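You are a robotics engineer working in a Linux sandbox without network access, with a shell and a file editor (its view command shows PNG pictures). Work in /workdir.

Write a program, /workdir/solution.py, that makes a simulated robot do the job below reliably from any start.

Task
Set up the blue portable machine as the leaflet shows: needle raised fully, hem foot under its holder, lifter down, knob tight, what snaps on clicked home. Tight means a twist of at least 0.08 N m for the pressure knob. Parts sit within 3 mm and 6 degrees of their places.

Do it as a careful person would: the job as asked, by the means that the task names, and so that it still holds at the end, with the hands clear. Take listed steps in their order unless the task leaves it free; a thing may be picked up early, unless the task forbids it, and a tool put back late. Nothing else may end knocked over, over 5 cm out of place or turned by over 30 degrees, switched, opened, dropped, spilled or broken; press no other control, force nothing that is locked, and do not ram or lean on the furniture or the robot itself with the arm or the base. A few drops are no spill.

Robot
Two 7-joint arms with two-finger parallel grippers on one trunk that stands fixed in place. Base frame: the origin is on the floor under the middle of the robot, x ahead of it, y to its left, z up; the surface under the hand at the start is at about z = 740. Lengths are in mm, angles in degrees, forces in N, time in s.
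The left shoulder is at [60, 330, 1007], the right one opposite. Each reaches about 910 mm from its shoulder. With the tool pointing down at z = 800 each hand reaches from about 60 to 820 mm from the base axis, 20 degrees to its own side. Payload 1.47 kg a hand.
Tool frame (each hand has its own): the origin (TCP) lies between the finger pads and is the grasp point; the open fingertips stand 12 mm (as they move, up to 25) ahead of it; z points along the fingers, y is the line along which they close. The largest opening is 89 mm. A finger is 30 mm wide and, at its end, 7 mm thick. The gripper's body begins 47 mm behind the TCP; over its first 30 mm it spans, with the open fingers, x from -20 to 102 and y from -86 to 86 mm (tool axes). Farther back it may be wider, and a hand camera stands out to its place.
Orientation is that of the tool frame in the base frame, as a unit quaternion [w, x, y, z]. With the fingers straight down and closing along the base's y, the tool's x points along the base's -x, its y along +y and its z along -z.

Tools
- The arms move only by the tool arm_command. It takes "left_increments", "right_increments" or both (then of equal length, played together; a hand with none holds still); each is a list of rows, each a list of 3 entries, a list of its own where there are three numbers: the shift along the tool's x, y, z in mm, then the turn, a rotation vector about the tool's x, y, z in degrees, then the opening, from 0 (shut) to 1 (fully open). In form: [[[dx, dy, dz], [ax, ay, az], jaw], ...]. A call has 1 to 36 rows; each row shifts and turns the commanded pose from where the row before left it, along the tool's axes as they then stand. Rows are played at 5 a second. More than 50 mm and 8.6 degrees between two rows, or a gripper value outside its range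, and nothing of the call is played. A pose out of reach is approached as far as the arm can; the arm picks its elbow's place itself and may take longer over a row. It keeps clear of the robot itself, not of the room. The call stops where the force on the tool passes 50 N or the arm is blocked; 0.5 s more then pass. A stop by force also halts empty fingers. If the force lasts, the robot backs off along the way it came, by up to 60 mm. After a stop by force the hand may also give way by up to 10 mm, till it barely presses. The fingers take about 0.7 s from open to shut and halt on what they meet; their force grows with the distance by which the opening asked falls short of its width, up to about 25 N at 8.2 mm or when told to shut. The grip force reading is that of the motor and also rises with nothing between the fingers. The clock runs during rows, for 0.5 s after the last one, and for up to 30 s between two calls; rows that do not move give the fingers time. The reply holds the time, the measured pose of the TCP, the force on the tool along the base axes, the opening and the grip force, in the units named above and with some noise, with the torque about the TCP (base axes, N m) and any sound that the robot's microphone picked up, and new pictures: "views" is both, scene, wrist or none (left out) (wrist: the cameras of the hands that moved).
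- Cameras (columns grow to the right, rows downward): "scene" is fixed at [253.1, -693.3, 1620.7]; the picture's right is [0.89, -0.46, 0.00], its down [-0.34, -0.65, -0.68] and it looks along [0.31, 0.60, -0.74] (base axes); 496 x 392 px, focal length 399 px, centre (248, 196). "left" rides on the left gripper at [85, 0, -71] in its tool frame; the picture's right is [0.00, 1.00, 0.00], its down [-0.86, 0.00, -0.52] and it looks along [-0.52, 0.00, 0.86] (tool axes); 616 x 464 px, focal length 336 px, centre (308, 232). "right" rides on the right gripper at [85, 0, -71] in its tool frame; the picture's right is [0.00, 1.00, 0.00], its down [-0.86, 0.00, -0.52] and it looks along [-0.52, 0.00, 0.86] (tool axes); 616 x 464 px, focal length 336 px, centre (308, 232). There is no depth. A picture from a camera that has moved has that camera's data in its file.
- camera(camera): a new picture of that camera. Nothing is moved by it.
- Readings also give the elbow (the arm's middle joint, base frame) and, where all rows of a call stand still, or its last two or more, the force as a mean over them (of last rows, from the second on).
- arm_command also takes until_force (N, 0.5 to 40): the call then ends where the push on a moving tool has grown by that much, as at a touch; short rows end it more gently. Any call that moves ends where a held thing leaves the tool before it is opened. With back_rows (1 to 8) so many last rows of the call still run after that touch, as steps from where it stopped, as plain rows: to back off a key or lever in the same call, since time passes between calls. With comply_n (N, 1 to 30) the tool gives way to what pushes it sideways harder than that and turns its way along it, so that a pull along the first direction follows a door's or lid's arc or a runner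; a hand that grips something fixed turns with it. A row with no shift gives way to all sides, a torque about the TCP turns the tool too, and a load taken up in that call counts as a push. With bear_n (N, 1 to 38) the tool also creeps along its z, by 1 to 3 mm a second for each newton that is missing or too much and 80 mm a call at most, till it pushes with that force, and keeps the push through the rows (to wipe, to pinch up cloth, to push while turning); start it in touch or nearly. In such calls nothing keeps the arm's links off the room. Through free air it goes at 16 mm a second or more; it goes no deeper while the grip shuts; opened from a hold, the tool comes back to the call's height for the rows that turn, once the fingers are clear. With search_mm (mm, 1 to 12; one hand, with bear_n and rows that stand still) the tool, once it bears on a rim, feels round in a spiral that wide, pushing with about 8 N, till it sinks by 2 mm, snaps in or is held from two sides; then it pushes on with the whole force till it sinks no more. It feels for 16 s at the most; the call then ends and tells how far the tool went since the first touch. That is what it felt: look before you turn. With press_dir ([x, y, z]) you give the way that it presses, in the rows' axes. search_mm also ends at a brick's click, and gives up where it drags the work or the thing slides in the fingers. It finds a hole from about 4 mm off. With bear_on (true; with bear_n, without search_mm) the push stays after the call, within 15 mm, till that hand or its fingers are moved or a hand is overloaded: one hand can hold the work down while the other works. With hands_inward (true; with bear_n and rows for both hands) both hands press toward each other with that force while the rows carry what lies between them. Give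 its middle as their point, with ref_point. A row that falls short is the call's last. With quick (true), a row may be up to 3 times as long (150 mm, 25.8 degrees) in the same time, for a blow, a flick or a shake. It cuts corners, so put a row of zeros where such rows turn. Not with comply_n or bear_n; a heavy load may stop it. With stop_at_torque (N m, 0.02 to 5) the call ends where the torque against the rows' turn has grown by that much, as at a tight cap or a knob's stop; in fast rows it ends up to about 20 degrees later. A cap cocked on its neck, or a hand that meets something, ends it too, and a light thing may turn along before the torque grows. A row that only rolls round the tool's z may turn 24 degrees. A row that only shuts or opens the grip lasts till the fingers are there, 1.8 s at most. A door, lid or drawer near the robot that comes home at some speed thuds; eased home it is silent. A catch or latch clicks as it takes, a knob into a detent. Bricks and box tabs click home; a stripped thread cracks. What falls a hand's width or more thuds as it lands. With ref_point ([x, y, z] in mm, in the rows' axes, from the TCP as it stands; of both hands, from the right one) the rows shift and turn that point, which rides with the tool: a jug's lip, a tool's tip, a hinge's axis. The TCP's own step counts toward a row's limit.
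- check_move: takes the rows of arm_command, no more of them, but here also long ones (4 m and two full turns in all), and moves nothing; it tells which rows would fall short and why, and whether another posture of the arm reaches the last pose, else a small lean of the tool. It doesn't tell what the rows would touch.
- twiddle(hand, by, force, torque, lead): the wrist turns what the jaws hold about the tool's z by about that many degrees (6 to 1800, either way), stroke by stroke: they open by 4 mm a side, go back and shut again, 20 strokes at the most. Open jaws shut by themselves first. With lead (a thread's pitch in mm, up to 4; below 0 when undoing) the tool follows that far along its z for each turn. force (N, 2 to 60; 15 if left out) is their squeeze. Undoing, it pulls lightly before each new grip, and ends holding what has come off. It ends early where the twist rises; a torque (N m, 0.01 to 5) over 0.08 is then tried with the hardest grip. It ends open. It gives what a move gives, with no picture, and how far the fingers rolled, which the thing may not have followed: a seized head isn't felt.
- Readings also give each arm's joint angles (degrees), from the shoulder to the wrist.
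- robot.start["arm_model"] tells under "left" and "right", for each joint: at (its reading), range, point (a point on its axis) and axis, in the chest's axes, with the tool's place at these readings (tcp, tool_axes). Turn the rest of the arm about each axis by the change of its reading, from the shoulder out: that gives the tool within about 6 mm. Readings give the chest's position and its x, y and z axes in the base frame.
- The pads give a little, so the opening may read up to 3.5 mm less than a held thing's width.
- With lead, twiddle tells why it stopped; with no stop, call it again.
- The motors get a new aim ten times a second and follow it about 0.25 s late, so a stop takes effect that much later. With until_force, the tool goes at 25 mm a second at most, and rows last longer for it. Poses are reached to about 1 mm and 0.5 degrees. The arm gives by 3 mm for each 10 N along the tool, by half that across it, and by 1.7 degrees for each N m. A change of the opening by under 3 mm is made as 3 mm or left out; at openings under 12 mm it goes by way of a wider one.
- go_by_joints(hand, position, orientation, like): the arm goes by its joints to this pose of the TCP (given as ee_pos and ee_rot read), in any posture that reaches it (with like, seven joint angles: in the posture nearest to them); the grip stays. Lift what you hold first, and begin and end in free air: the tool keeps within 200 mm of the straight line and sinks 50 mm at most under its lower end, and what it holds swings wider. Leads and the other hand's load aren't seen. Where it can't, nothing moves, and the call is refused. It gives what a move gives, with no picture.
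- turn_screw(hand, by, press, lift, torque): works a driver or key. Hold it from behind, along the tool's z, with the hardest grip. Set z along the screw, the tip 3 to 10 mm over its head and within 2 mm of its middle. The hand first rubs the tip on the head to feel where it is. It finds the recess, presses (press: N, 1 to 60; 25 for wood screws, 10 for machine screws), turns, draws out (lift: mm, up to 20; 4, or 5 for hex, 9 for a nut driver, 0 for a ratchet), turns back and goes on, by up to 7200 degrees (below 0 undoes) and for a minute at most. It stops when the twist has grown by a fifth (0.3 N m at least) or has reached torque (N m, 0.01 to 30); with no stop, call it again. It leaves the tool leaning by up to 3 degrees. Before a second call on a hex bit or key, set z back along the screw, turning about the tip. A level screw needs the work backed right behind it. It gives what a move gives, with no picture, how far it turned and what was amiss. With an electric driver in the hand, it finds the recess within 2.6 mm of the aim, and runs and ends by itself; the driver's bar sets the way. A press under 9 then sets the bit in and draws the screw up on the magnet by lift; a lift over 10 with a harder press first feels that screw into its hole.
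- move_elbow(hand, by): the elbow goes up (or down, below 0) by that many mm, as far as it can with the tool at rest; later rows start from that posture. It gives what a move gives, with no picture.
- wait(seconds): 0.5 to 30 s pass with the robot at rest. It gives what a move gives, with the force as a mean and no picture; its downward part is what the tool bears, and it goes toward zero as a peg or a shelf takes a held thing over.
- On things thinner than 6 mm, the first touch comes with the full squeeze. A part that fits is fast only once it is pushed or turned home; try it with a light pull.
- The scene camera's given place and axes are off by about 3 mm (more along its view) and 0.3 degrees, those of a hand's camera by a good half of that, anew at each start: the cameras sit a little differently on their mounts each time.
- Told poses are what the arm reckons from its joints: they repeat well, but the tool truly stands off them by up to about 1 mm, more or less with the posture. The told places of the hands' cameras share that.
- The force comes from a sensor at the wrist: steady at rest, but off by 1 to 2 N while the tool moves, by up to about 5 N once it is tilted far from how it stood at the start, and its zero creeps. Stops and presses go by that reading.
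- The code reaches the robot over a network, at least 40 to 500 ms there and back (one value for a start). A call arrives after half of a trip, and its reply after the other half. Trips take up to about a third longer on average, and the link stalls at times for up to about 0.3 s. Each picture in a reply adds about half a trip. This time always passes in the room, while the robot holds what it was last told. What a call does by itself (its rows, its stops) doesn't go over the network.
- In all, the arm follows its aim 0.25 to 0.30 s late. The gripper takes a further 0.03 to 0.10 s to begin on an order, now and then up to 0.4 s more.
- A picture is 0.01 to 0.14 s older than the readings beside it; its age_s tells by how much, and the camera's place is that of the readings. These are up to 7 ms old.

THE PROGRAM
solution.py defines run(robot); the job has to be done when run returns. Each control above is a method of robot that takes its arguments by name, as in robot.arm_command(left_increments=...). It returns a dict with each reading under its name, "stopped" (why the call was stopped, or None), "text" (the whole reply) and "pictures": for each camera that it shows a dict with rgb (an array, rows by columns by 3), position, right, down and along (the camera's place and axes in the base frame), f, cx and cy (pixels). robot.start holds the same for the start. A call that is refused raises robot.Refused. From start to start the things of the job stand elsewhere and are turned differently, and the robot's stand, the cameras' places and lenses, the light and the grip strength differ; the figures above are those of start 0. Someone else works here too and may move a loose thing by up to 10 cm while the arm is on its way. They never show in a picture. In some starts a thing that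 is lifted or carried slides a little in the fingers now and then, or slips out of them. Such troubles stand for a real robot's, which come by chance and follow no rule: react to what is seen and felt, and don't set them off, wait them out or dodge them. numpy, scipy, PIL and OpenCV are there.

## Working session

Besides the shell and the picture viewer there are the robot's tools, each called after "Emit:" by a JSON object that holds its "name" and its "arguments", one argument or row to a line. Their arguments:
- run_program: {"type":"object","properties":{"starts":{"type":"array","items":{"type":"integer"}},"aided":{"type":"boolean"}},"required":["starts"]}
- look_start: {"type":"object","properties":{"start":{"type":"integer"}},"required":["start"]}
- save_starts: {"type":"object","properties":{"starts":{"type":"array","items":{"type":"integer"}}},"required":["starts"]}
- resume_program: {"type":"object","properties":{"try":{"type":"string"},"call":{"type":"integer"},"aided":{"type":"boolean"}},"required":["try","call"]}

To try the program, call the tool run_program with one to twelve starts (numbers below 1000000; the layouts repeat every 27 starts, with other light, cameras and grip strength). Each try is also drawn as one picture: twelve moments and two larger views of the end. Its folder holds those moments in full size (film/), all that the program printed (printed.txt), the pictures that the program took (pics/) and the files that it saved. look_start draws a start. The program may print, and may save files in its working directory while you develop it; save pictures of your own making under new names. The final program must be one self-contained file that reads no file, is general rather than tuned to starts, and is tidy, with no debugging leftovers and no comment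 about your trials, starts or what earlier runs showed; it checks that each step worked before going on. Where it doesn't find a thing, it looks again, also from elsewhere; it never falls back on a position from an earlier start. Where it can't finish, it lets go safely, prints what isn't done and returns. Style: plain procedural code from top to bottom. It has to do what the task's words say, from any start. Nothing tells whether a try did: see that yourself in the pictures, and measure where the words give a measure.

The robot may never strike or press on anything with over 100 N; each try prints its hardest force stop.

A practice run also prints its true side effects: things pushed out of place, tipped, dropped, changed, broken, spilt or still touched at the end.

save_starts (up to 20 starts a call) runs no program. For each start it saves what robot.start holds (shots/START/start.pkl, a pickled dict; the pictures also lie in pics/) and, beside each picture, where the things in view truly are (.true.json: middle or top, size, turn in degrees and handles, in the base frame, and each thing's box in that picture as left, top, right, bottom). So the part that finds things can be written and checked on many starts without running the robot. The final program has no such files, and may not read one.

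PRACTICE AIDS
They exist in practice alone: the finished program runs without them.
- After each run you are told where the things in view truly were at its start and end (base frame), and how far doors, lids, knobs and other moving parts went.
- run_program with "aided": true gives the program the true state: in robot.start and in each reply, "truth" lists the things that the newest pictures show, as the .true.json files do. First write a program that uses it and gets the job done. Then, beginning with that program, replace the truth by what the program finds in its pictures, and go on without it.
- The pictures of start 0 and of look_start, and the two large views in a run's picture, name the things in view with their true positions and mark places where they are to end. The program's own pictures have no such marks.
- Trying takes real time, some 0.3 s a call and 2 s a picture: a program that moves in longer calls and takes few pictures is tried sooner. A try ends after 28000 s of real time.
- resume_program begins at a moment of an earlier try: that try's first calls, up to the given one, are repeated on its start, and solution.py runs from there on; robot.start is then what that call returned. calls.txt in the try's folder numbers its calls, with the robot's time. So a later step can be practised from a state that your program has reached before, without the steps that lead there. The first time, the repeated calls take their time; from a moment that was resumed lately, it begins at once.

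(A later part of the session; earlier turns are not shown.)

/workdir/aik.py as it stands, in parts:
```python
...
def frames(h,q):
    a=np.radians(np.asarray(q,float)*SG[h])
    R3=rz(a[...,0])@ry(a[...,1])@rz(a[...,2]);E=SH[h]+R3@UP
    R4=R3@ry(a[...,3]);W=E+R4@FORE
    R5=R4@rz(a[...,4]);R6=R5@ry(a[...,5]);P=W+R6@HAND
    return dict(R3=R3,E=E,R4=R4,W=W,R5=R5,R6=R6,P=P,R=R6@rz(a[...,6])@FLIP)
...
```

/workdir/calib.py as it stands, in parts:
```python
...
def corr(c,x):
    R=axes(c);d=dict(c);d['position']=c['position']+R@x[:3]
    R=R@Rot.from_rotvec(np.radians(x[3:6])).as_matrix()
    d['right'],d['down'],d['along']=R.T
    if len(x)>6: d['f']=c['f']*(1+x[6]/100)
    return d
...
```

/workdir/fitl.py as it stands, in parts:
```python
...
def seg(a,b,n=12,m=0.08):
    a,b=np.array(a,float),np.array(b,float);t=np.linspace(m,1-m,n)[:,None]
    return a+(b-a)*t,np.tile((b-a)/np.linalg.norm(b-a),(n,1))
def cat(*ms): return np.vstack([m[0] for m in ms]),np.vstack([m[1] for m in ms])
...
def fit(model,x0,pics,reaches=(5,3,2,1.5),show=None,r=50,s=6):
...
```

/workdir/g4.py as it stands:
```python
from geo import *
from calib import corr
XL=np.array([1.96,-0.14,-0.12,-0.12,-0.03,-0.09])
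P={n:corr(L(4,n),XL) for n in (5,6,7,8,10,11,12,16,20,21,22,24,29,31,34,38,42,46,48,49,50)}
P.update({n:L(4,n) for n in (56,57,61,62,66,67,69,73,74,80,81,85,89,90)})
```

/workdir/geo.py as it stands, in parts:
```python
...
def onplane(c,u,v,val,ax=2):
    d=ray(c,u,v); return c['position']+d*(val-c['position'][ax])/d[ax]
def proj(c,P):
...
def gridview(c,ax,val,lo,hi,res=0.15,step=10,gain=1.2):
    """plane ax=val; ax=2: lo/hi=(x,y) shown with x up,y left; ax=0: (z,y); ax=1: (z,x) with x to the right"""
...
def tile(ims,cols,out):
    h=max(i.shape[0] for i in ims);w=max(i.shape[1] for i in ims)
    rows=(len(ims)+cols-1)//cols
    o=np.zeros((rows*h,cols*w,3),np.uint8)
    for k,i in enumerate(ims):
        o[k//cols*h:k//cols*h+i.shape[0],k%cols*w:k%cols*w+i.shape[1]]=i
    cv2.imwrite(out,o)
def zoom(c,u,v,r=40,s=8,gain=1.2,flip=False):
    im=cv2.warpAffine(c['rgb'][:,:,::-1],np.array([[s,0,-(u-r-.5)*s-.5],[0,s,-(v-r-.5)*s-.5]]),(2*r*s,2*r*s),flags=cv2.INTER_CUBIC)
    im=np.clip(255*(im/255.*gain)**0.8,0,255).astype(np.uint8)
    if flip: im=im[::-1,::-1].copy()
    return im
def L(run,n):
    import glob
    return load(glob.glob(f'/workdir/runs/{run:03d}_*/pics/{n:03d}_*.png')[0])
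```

View /workdir/tmp/m1.png

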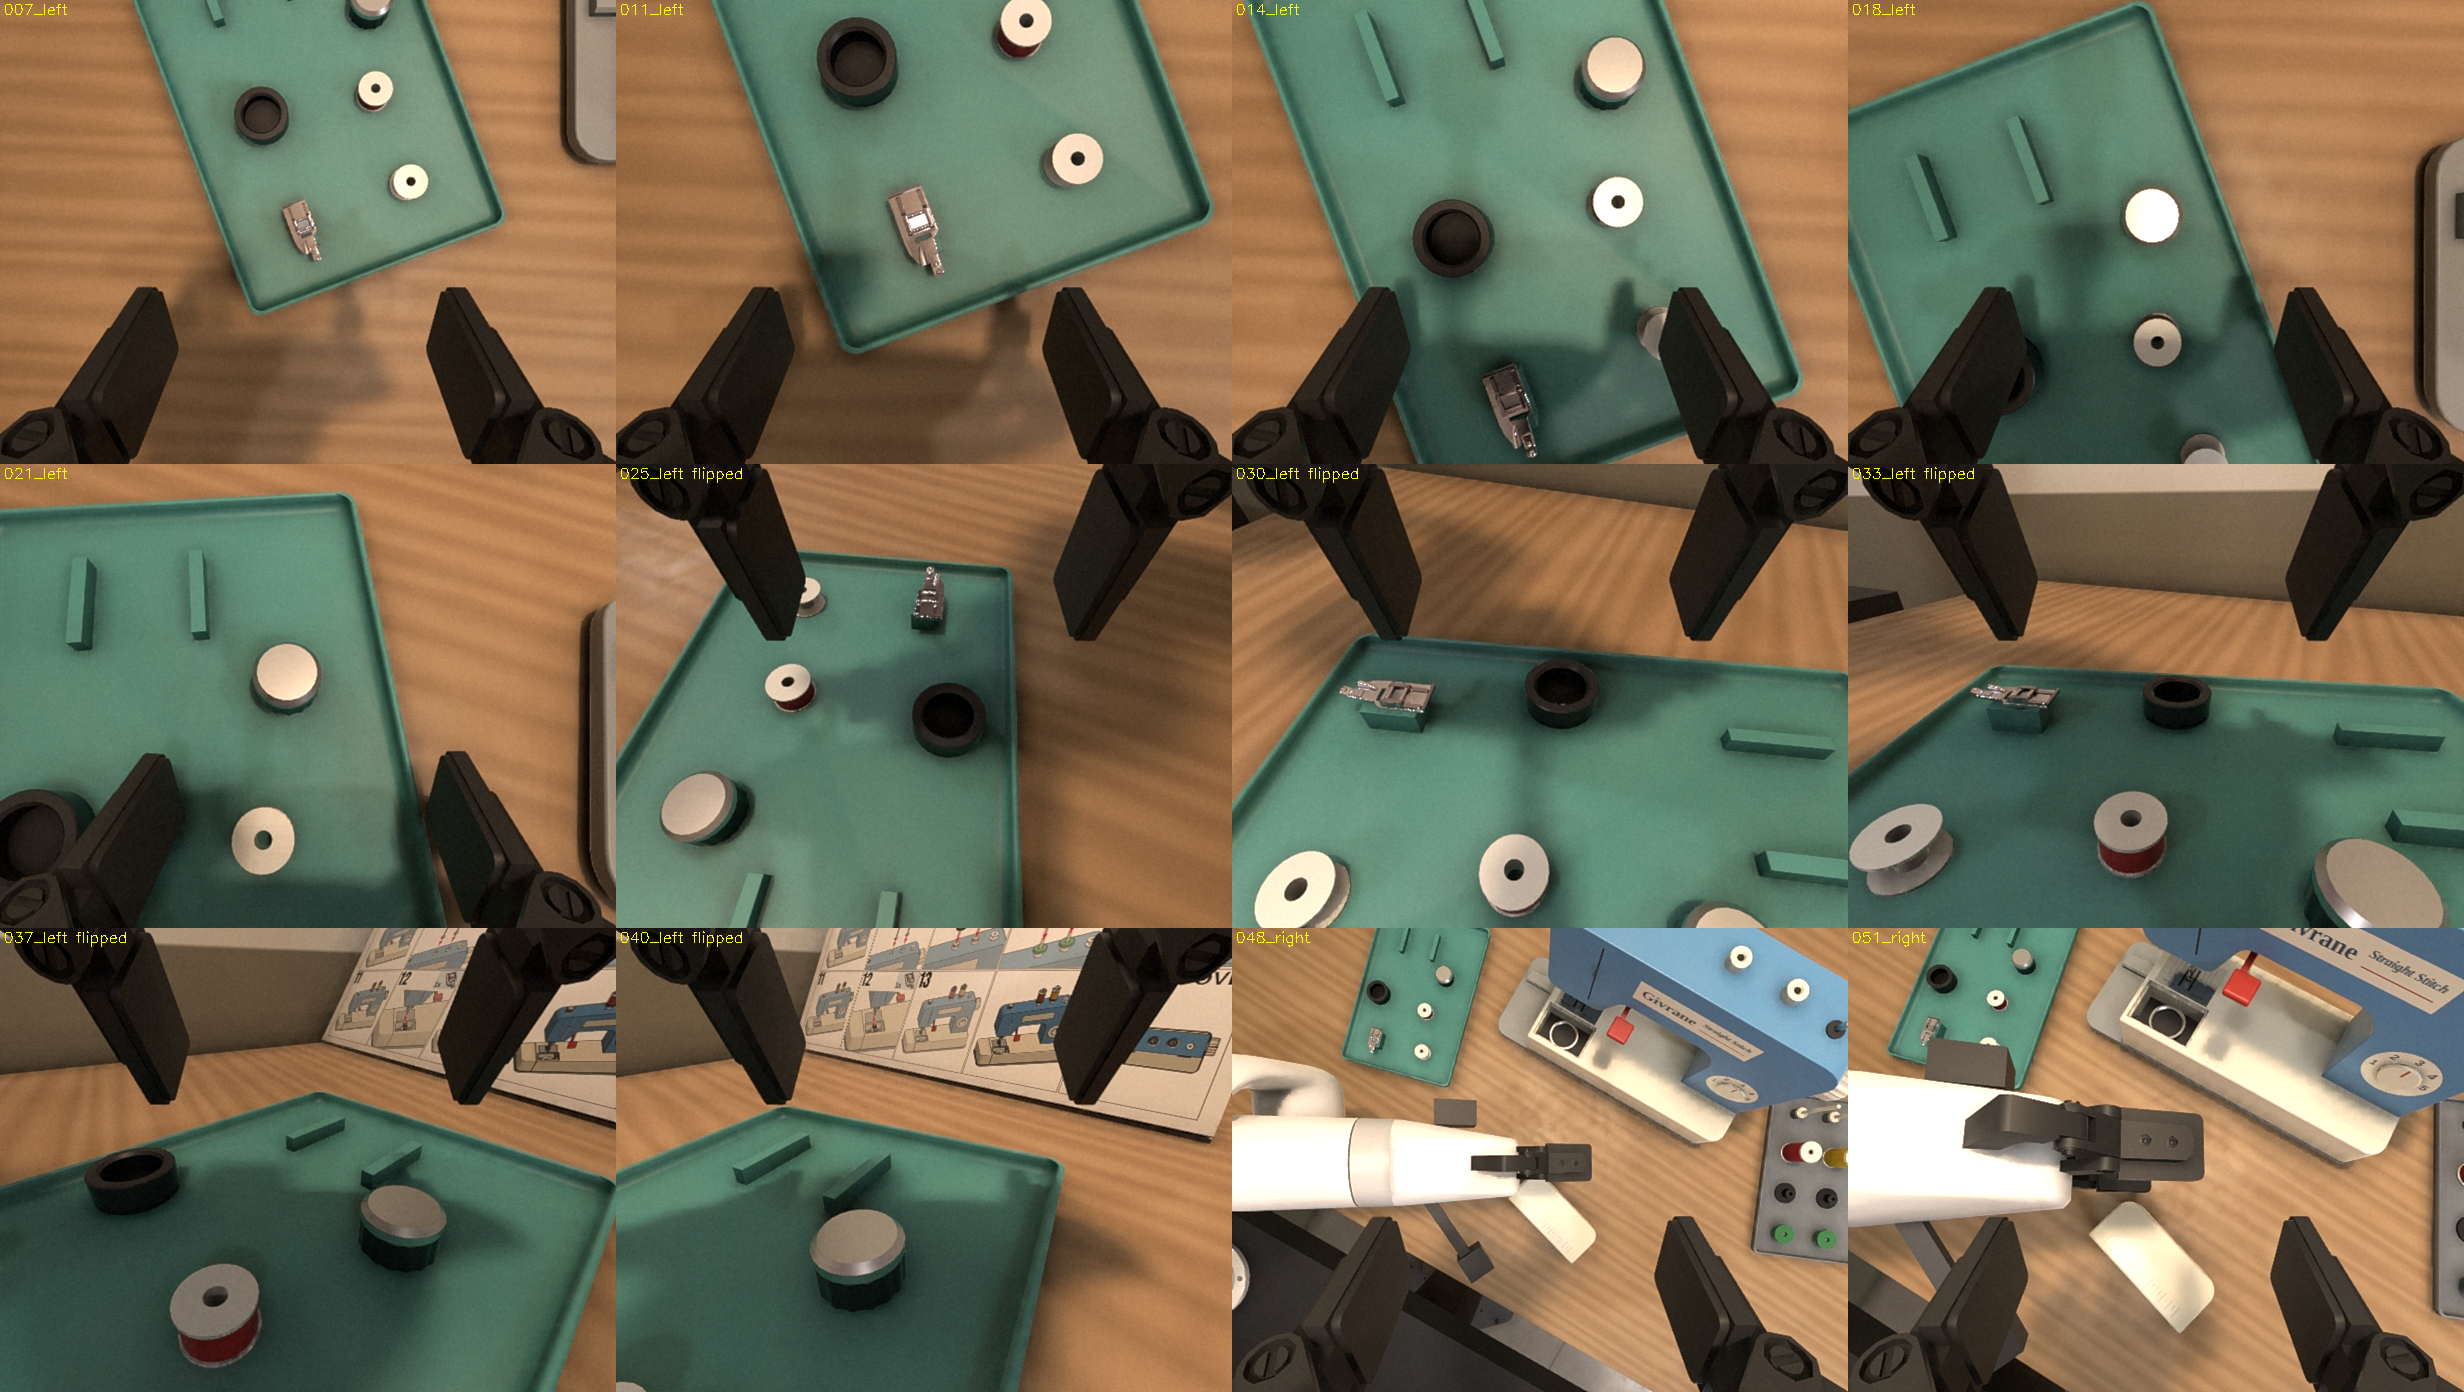

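View /workdir/tmp/m2.png

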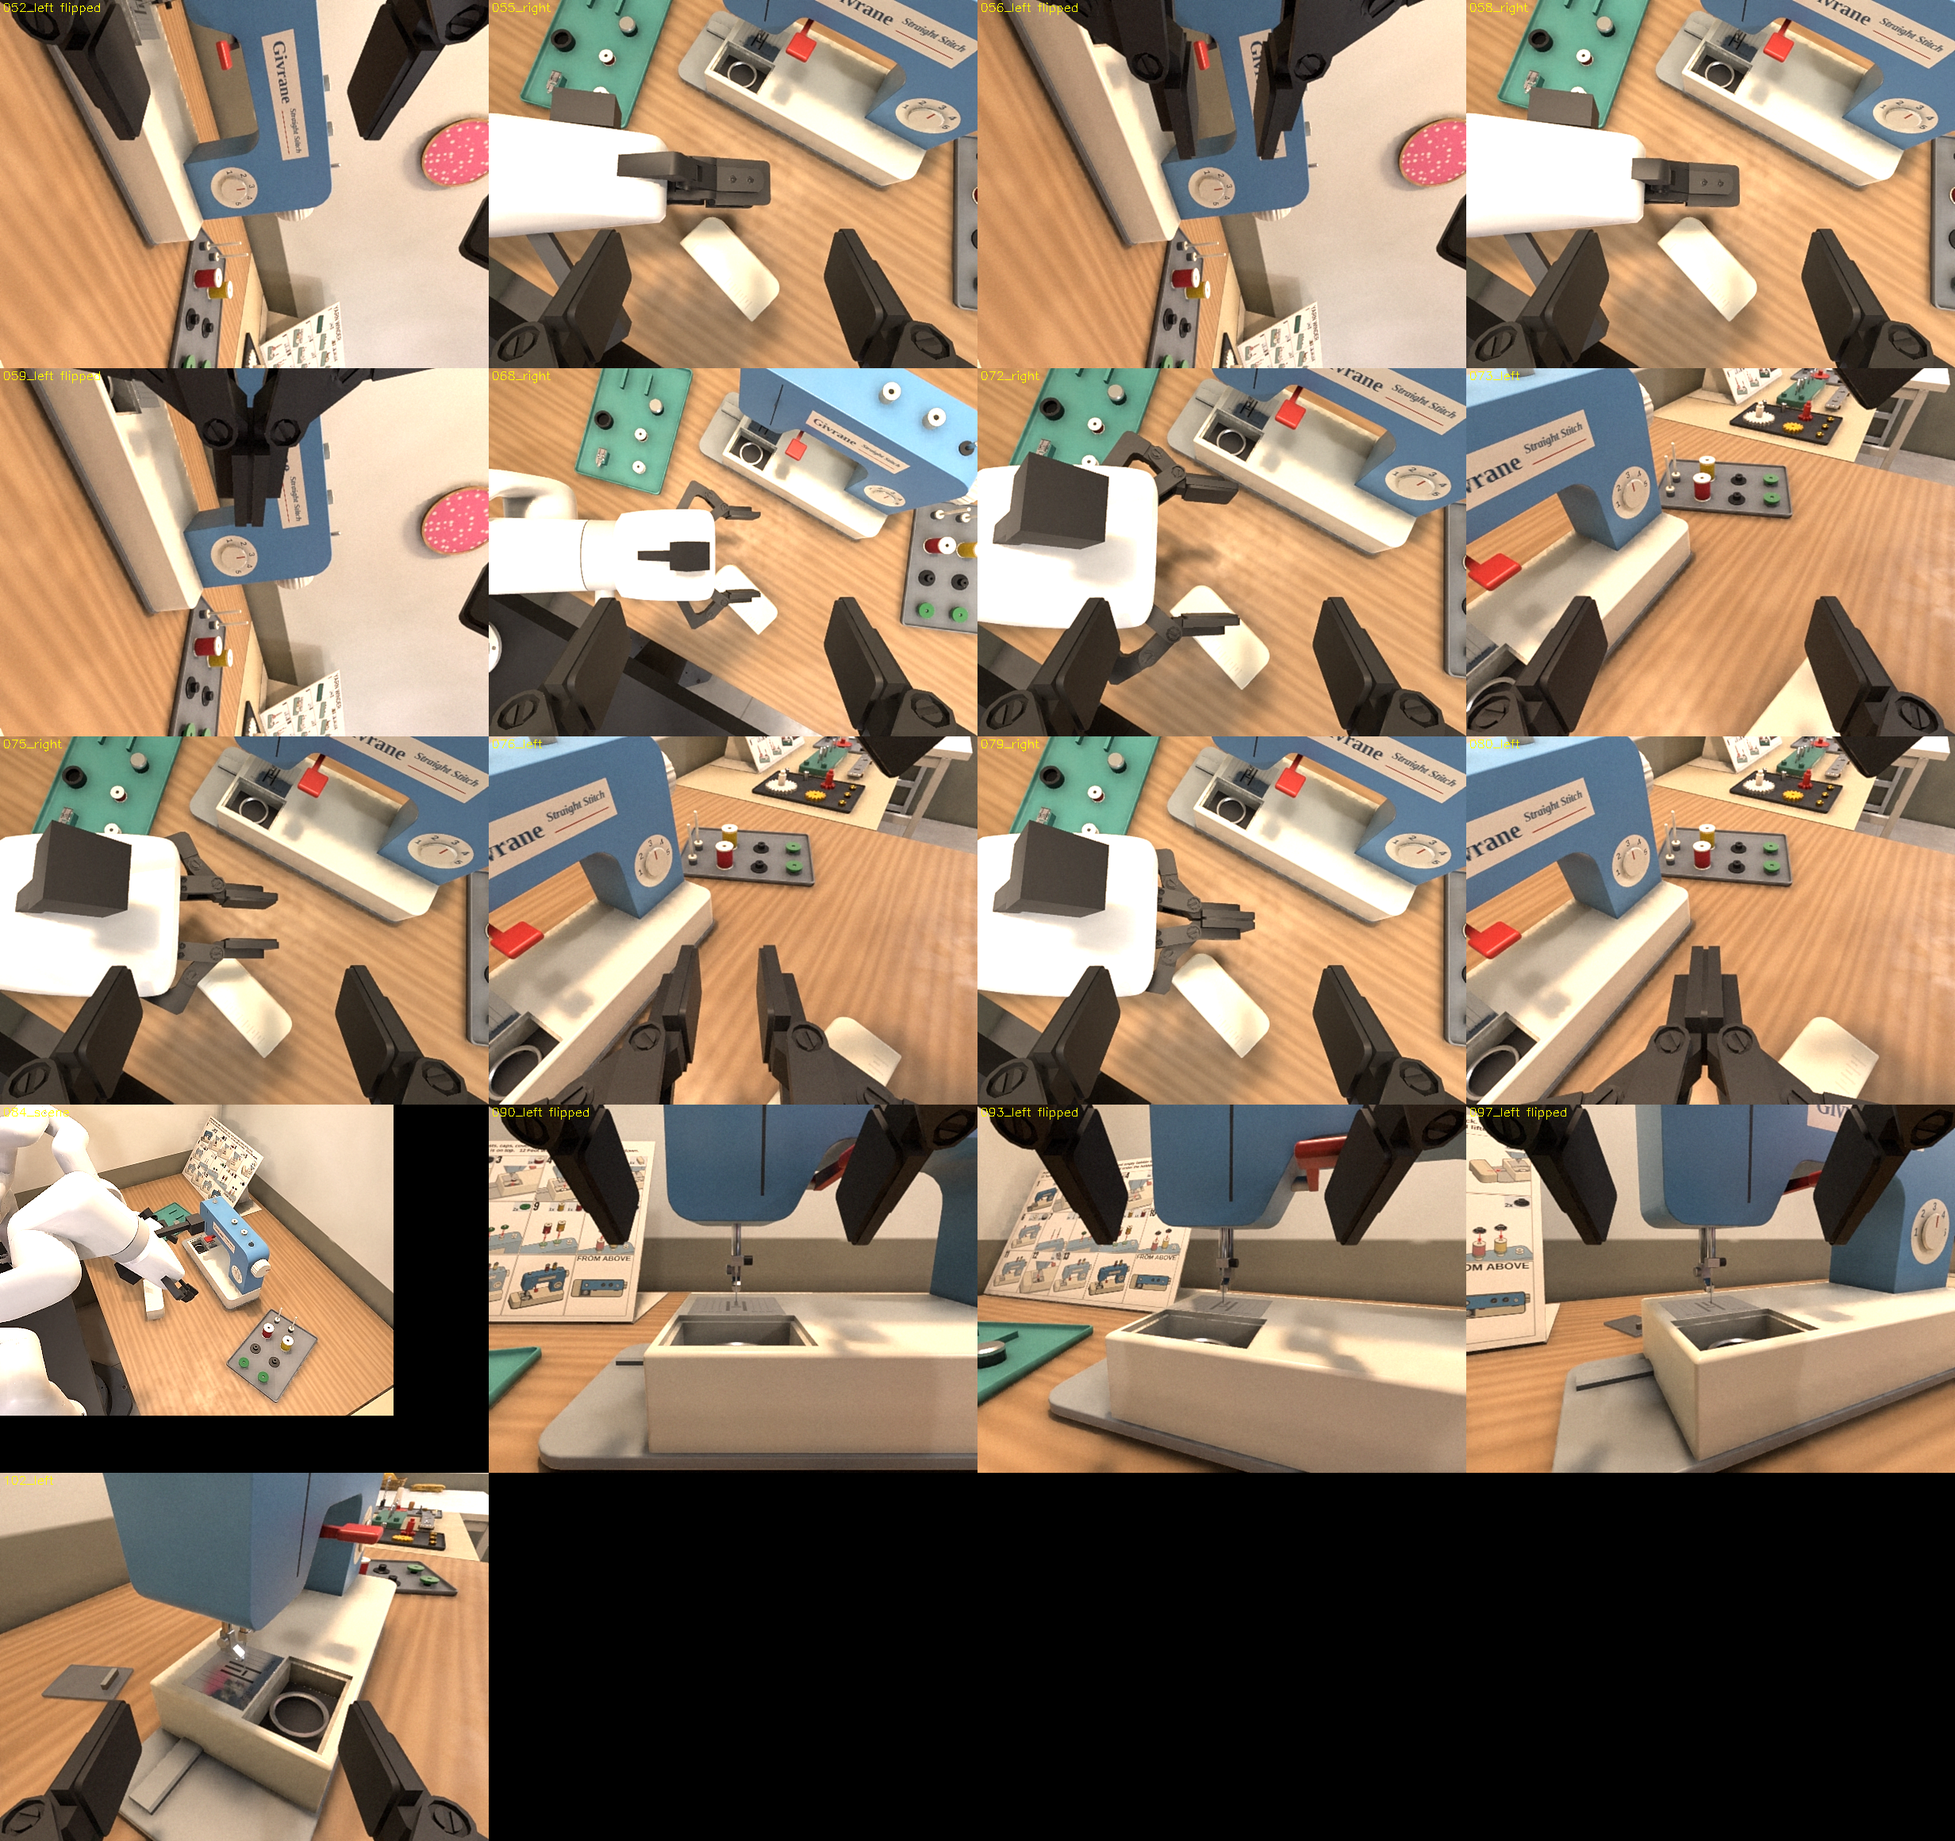

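```bash
cd /workdir; python3 - <<'E'
from geo import *
import aik
from scipy.spatial.transform import Rotation as Rot
def totool(c,q):
    f=aik.frames('left',np.array(q));d=dict(c);R=f['R']
    d['position']=R.T@(c['position']-f['P'])
    for k in('right','down','along'): d[k]=R.T@c[k]
    return d
qa=[25.5, 28.2, -0.2, 139.8, -37.3, -65.3, -82.3];qb=[25.9, 28.3, -0.6, 139.8, -37.4, -65.5, 7.7]
def swap(c,perm):
    d=dict(c)
    for k in('position','right','down','along'): d[k]=c[k][perm]
    return d
ims=[]
# side view: plane y=const shown as (x up, z to the left)
ims.append(gridview(swap(totool(L(5,48),qa),[0,2,1]),2,0,(-110,-260),(120,40),0.35,20))
ims.append(gridview(swap(totool(L(5,68),qb),[1,2,0]),2,0,(-115,-260),(115,40),0.35,20))
ims.append(gridview(swap(totool(L(5,58),qa),[0,2,1]),2,-7*np.sign(totool(L(5,58),qa)['position'][1])*-1,(-45,-85),(45,35),0.14,10))
ims.append(gridview(swap(totool(L(5,79),qb),[1,2,0]),2,15,(-60,-85),(60,35),0.14,10))
ims.append(gridview(swap(totool(L(5,75),qb),[1,2,0]),2,15,(-60,-85),(60,35),0.14,10))
ims.append(gridview(swap(totool(L(5,72),qb),[1,2,0]),2,15,(-30,-85),(90,35),0.14,10))
print(totool(L(5,48),qa)['position'],totool(L(5,79),qb)['position'])
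tile(ims,2,'tmp/m.png')
E
```

```text
[  -1.94390335 -312.36541076 -107.0868359 ] [190.58510761  28.84034354 -51.59857437]
```

View /workdir/tmp/m.png

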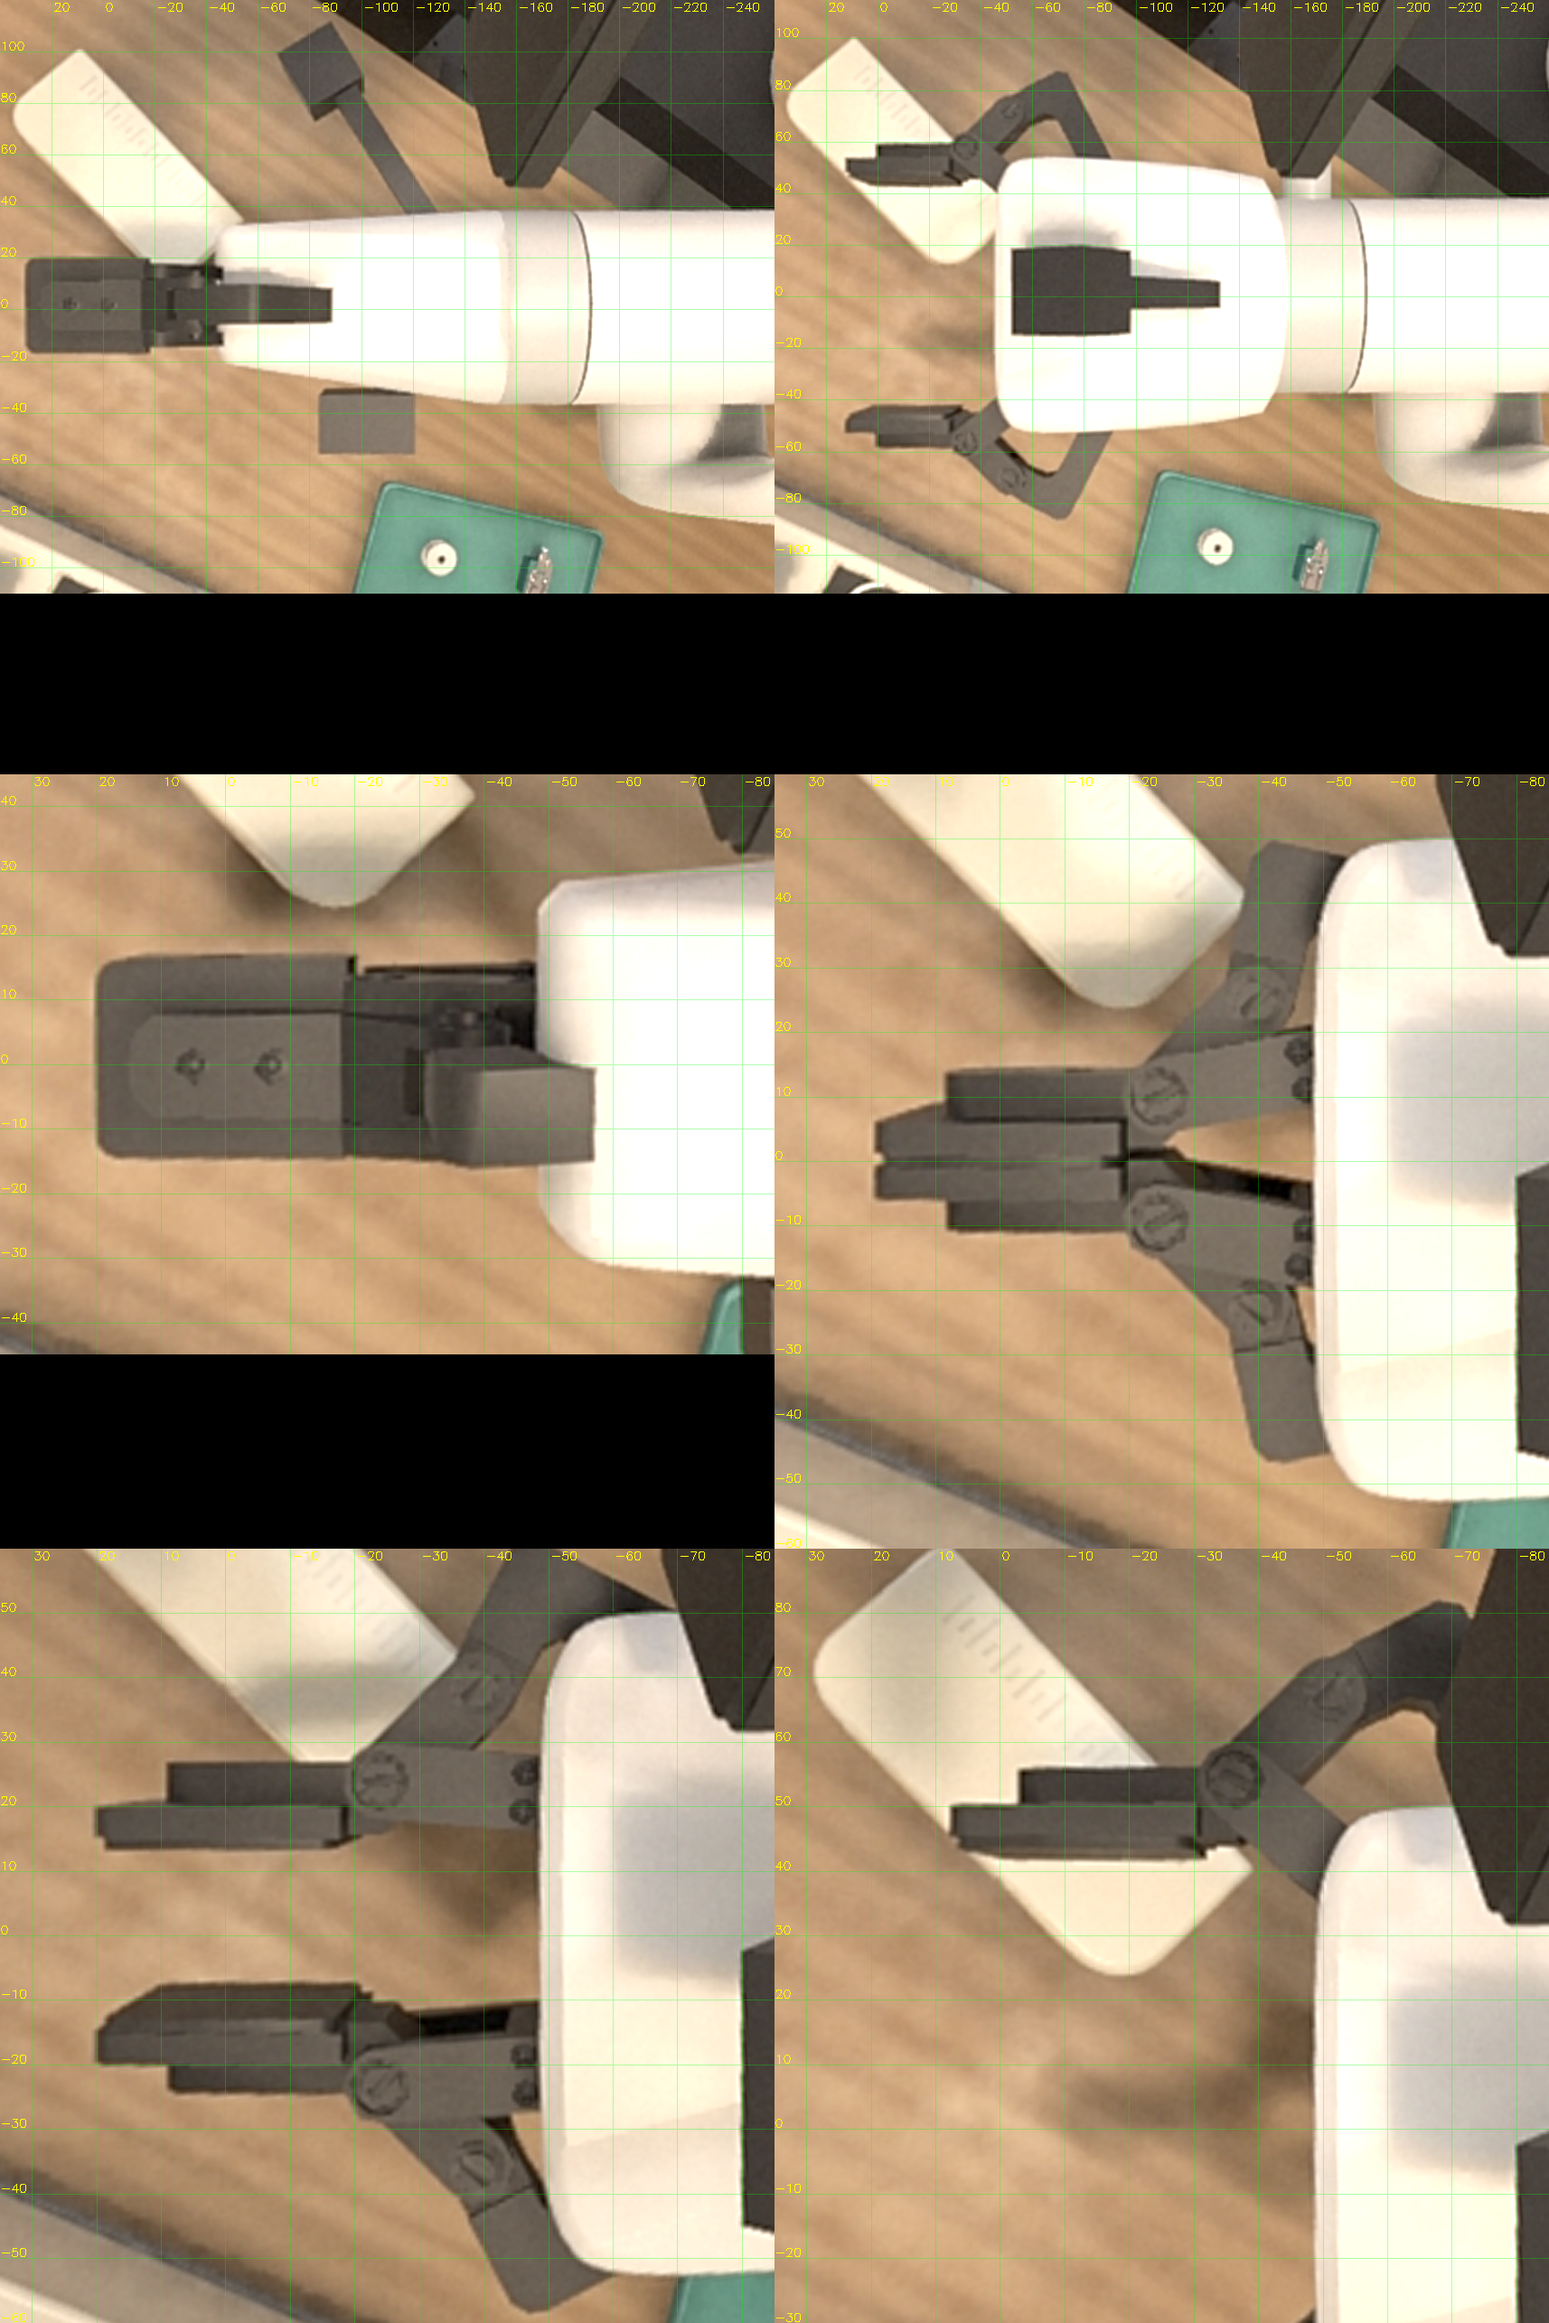

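```bash
cd /workdir; python3 - <<'E'
from g4 import *
from fitl import *
Q={n:corr(L(5,n),XL) for n in (7,11,14,18,90,93,97,102,30,33,37,40,25)}
print('top',end=' ');fit(lambda x,k:cat(seg((x[0],40,x[2]),(x[0],-150,x[2])),seg((x[1],40,x[2]),(x[1],-150,x[2]))),[664,735,977],[P[n] for n in (20,21,24,29,31)],(6,4,3,2))
ims=[gridview(P[6],0,664,(795,-100),(920,100),0.22),gridview(P[16],0,664,(790,-230),(1000,100),0.37),
gridview(P[6],0,688,(795,0),(860,75),0.11,5),gridview(P[11],1,36,(795,660),(860,735),0.11,5),
gridview(P[12],2,755,(600,60),(750,150),0.2),gridview(P[38],2,755,(600,60),(750,150),0.2)]
tile(ims,2,'tmp/m.png')
E
```

```text
top [661.59 735.17 976.87] med 0.77 94
```

View /workdir/tmp/m.png

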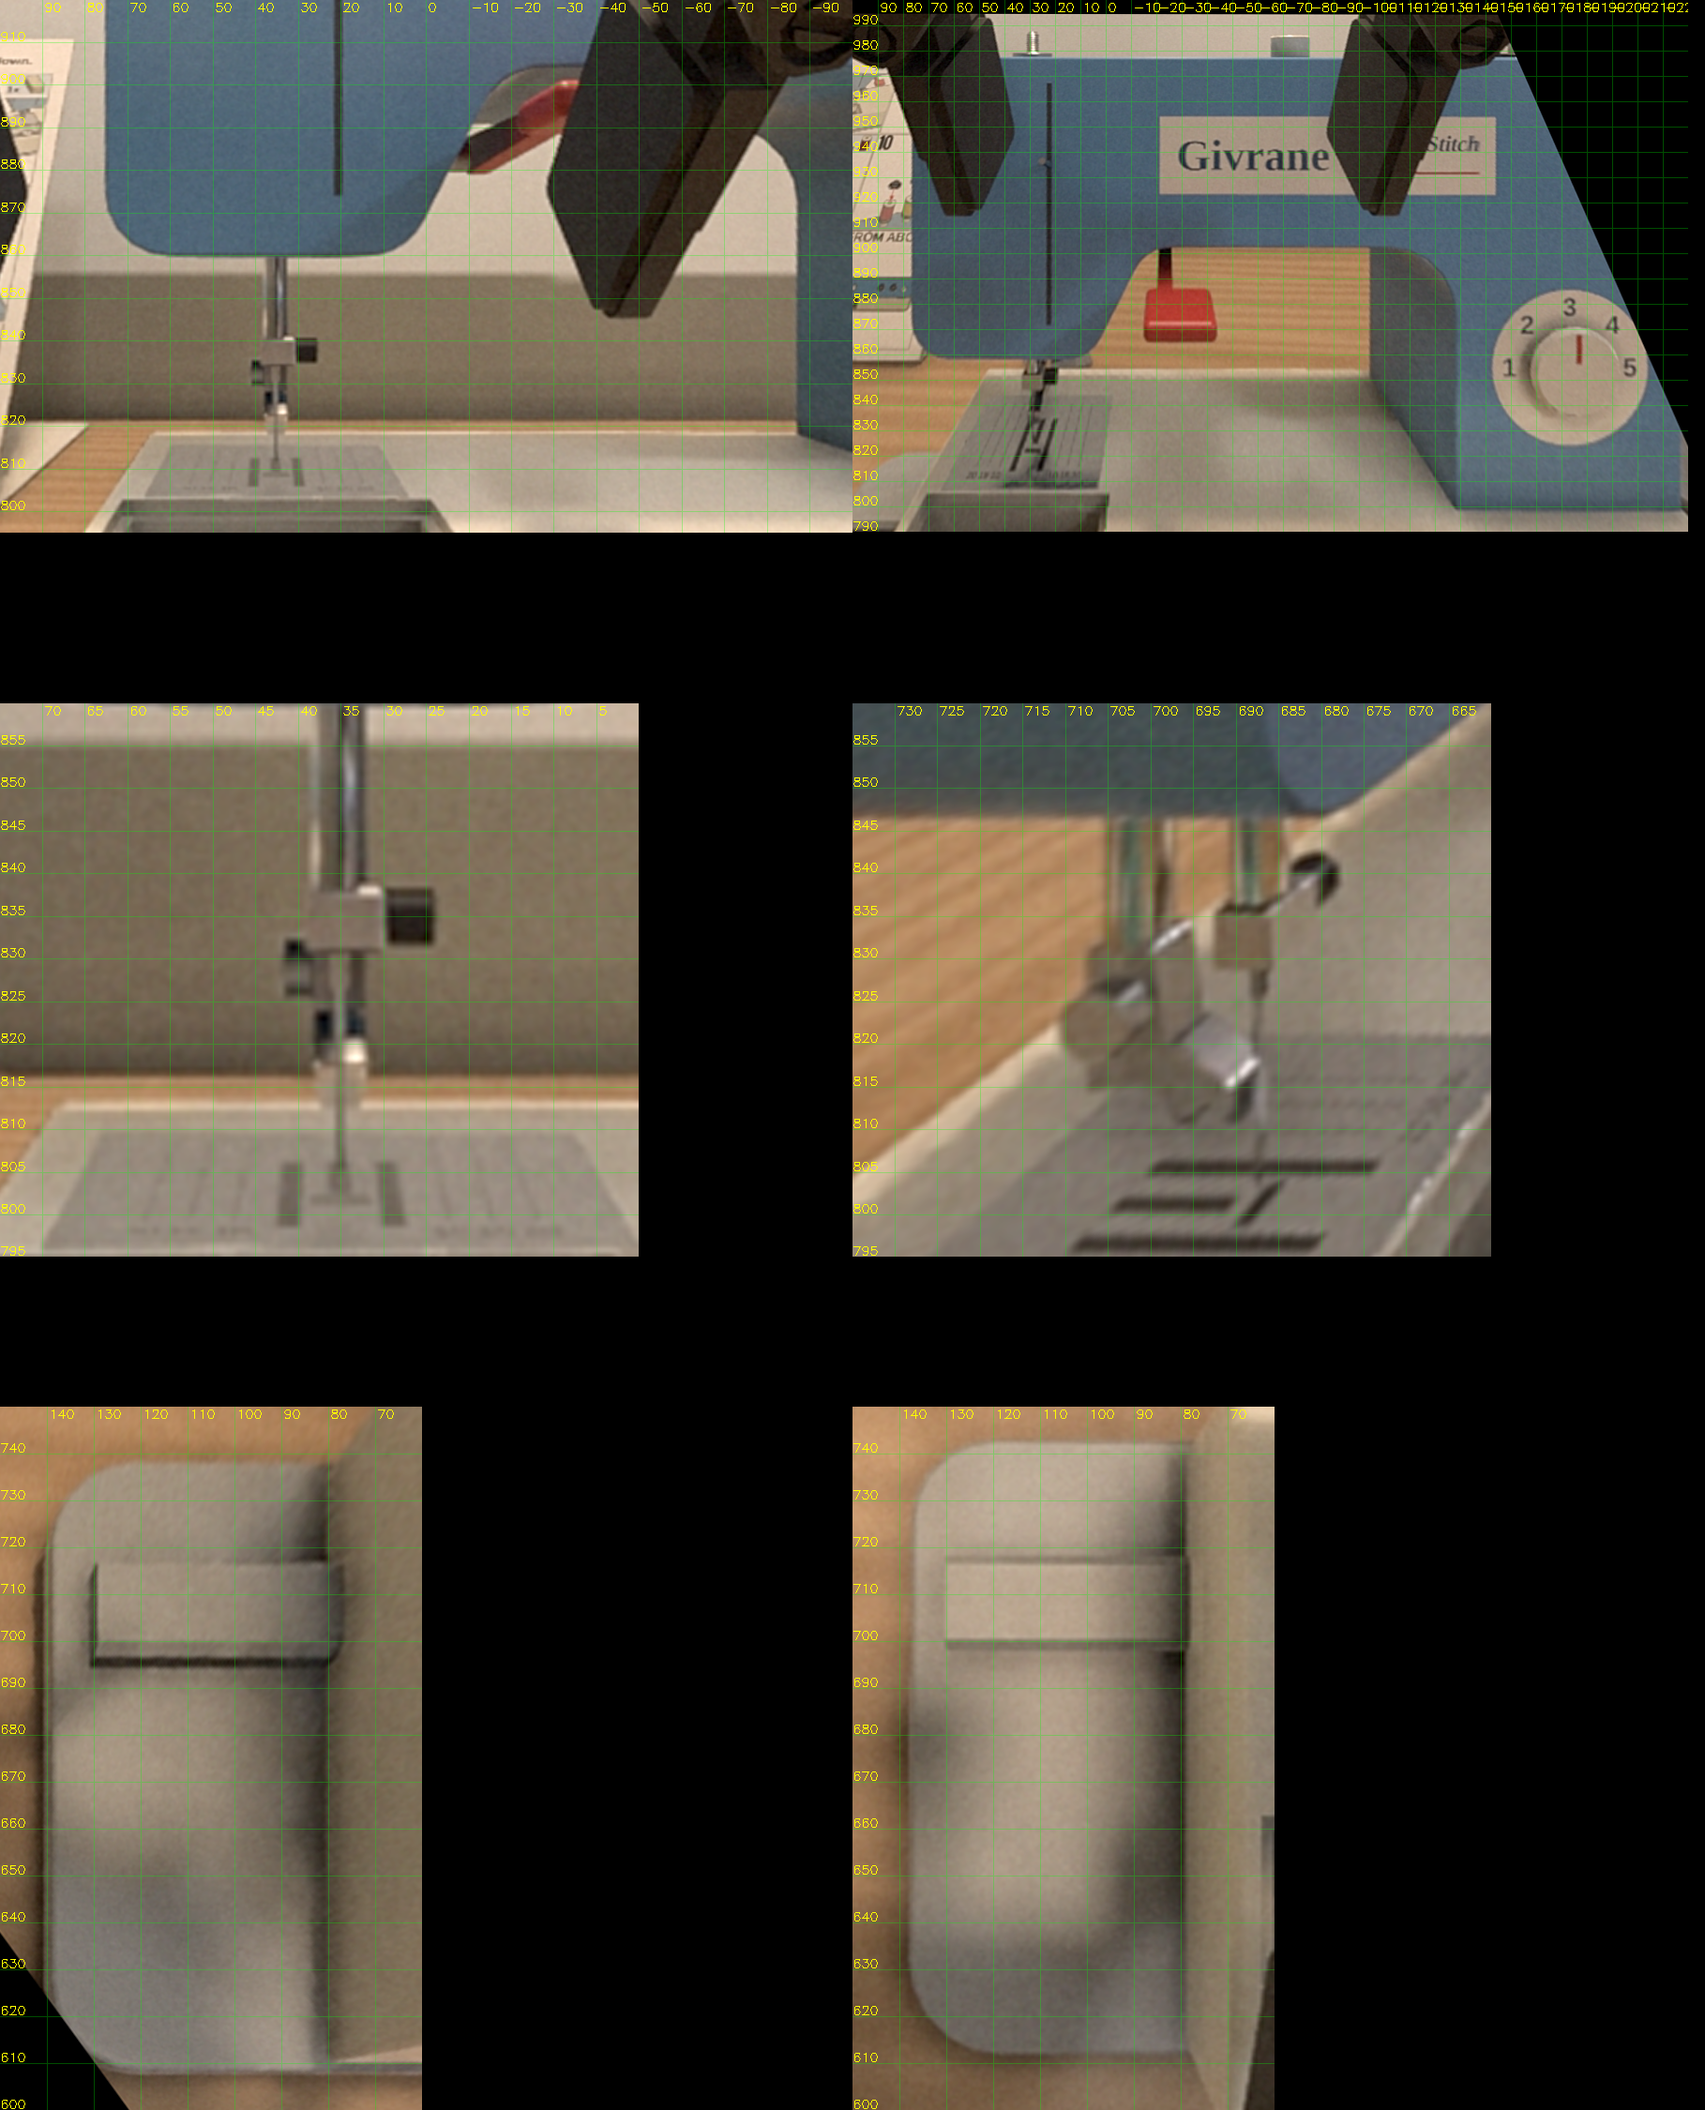

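```bash
cd /workdir; cat >> g4.py <<'E'
Q={n:corr(L(5,n),XL) for n in (7,11,14,18,90,93,97,102,30,33,37,40,25)}
def local(c,o,yaw):
    a=np.radians(yaw);R=np.array([[np.cos(a),-np.sin(a),0],[np.sin(a),np.cos(a),0],[0,0,1]]);d=dict(c)
    d['position']=R.T@(c['position']-o)
    for k in('right','down','along'): d[k]=R.T@c[k]
    return d
E
python3 - <<'E'
from g4 import *
from fitl import *
o=np.array([566,304,0.])
ims=[gridview(local(Q[n],o,21),2,759,(-25,-15),(25,15),0.07,5,1.0) for n in (7,11,14)]
o2=onplane(Q[30],616-(1388-1232),464-(695-464),759);print(o2);o2[2]=0
ims+=[gridview(local(Q[30],o2,14),2,759,(-25,-15),(25,15),0.07,5,1.0)]
tile(ims,4,'tmp/m1.png')
ims=[zoom(Q[30],616-(1388-1232),464-(695-464),55,8,1.2,True),zoom(Q[33],616-(2018-1848),464-(700-464),55,8,1.3,True),zoom(P[67],330,190,55,8,1.2,True),zoom(P[11],616-(1378-1232),464-(690-464),55,8,1.2,True)]
tile(ims,2,'tmp/m2.png')
E
```

```text
[505.04685464 280.94804389 759.        ]
```

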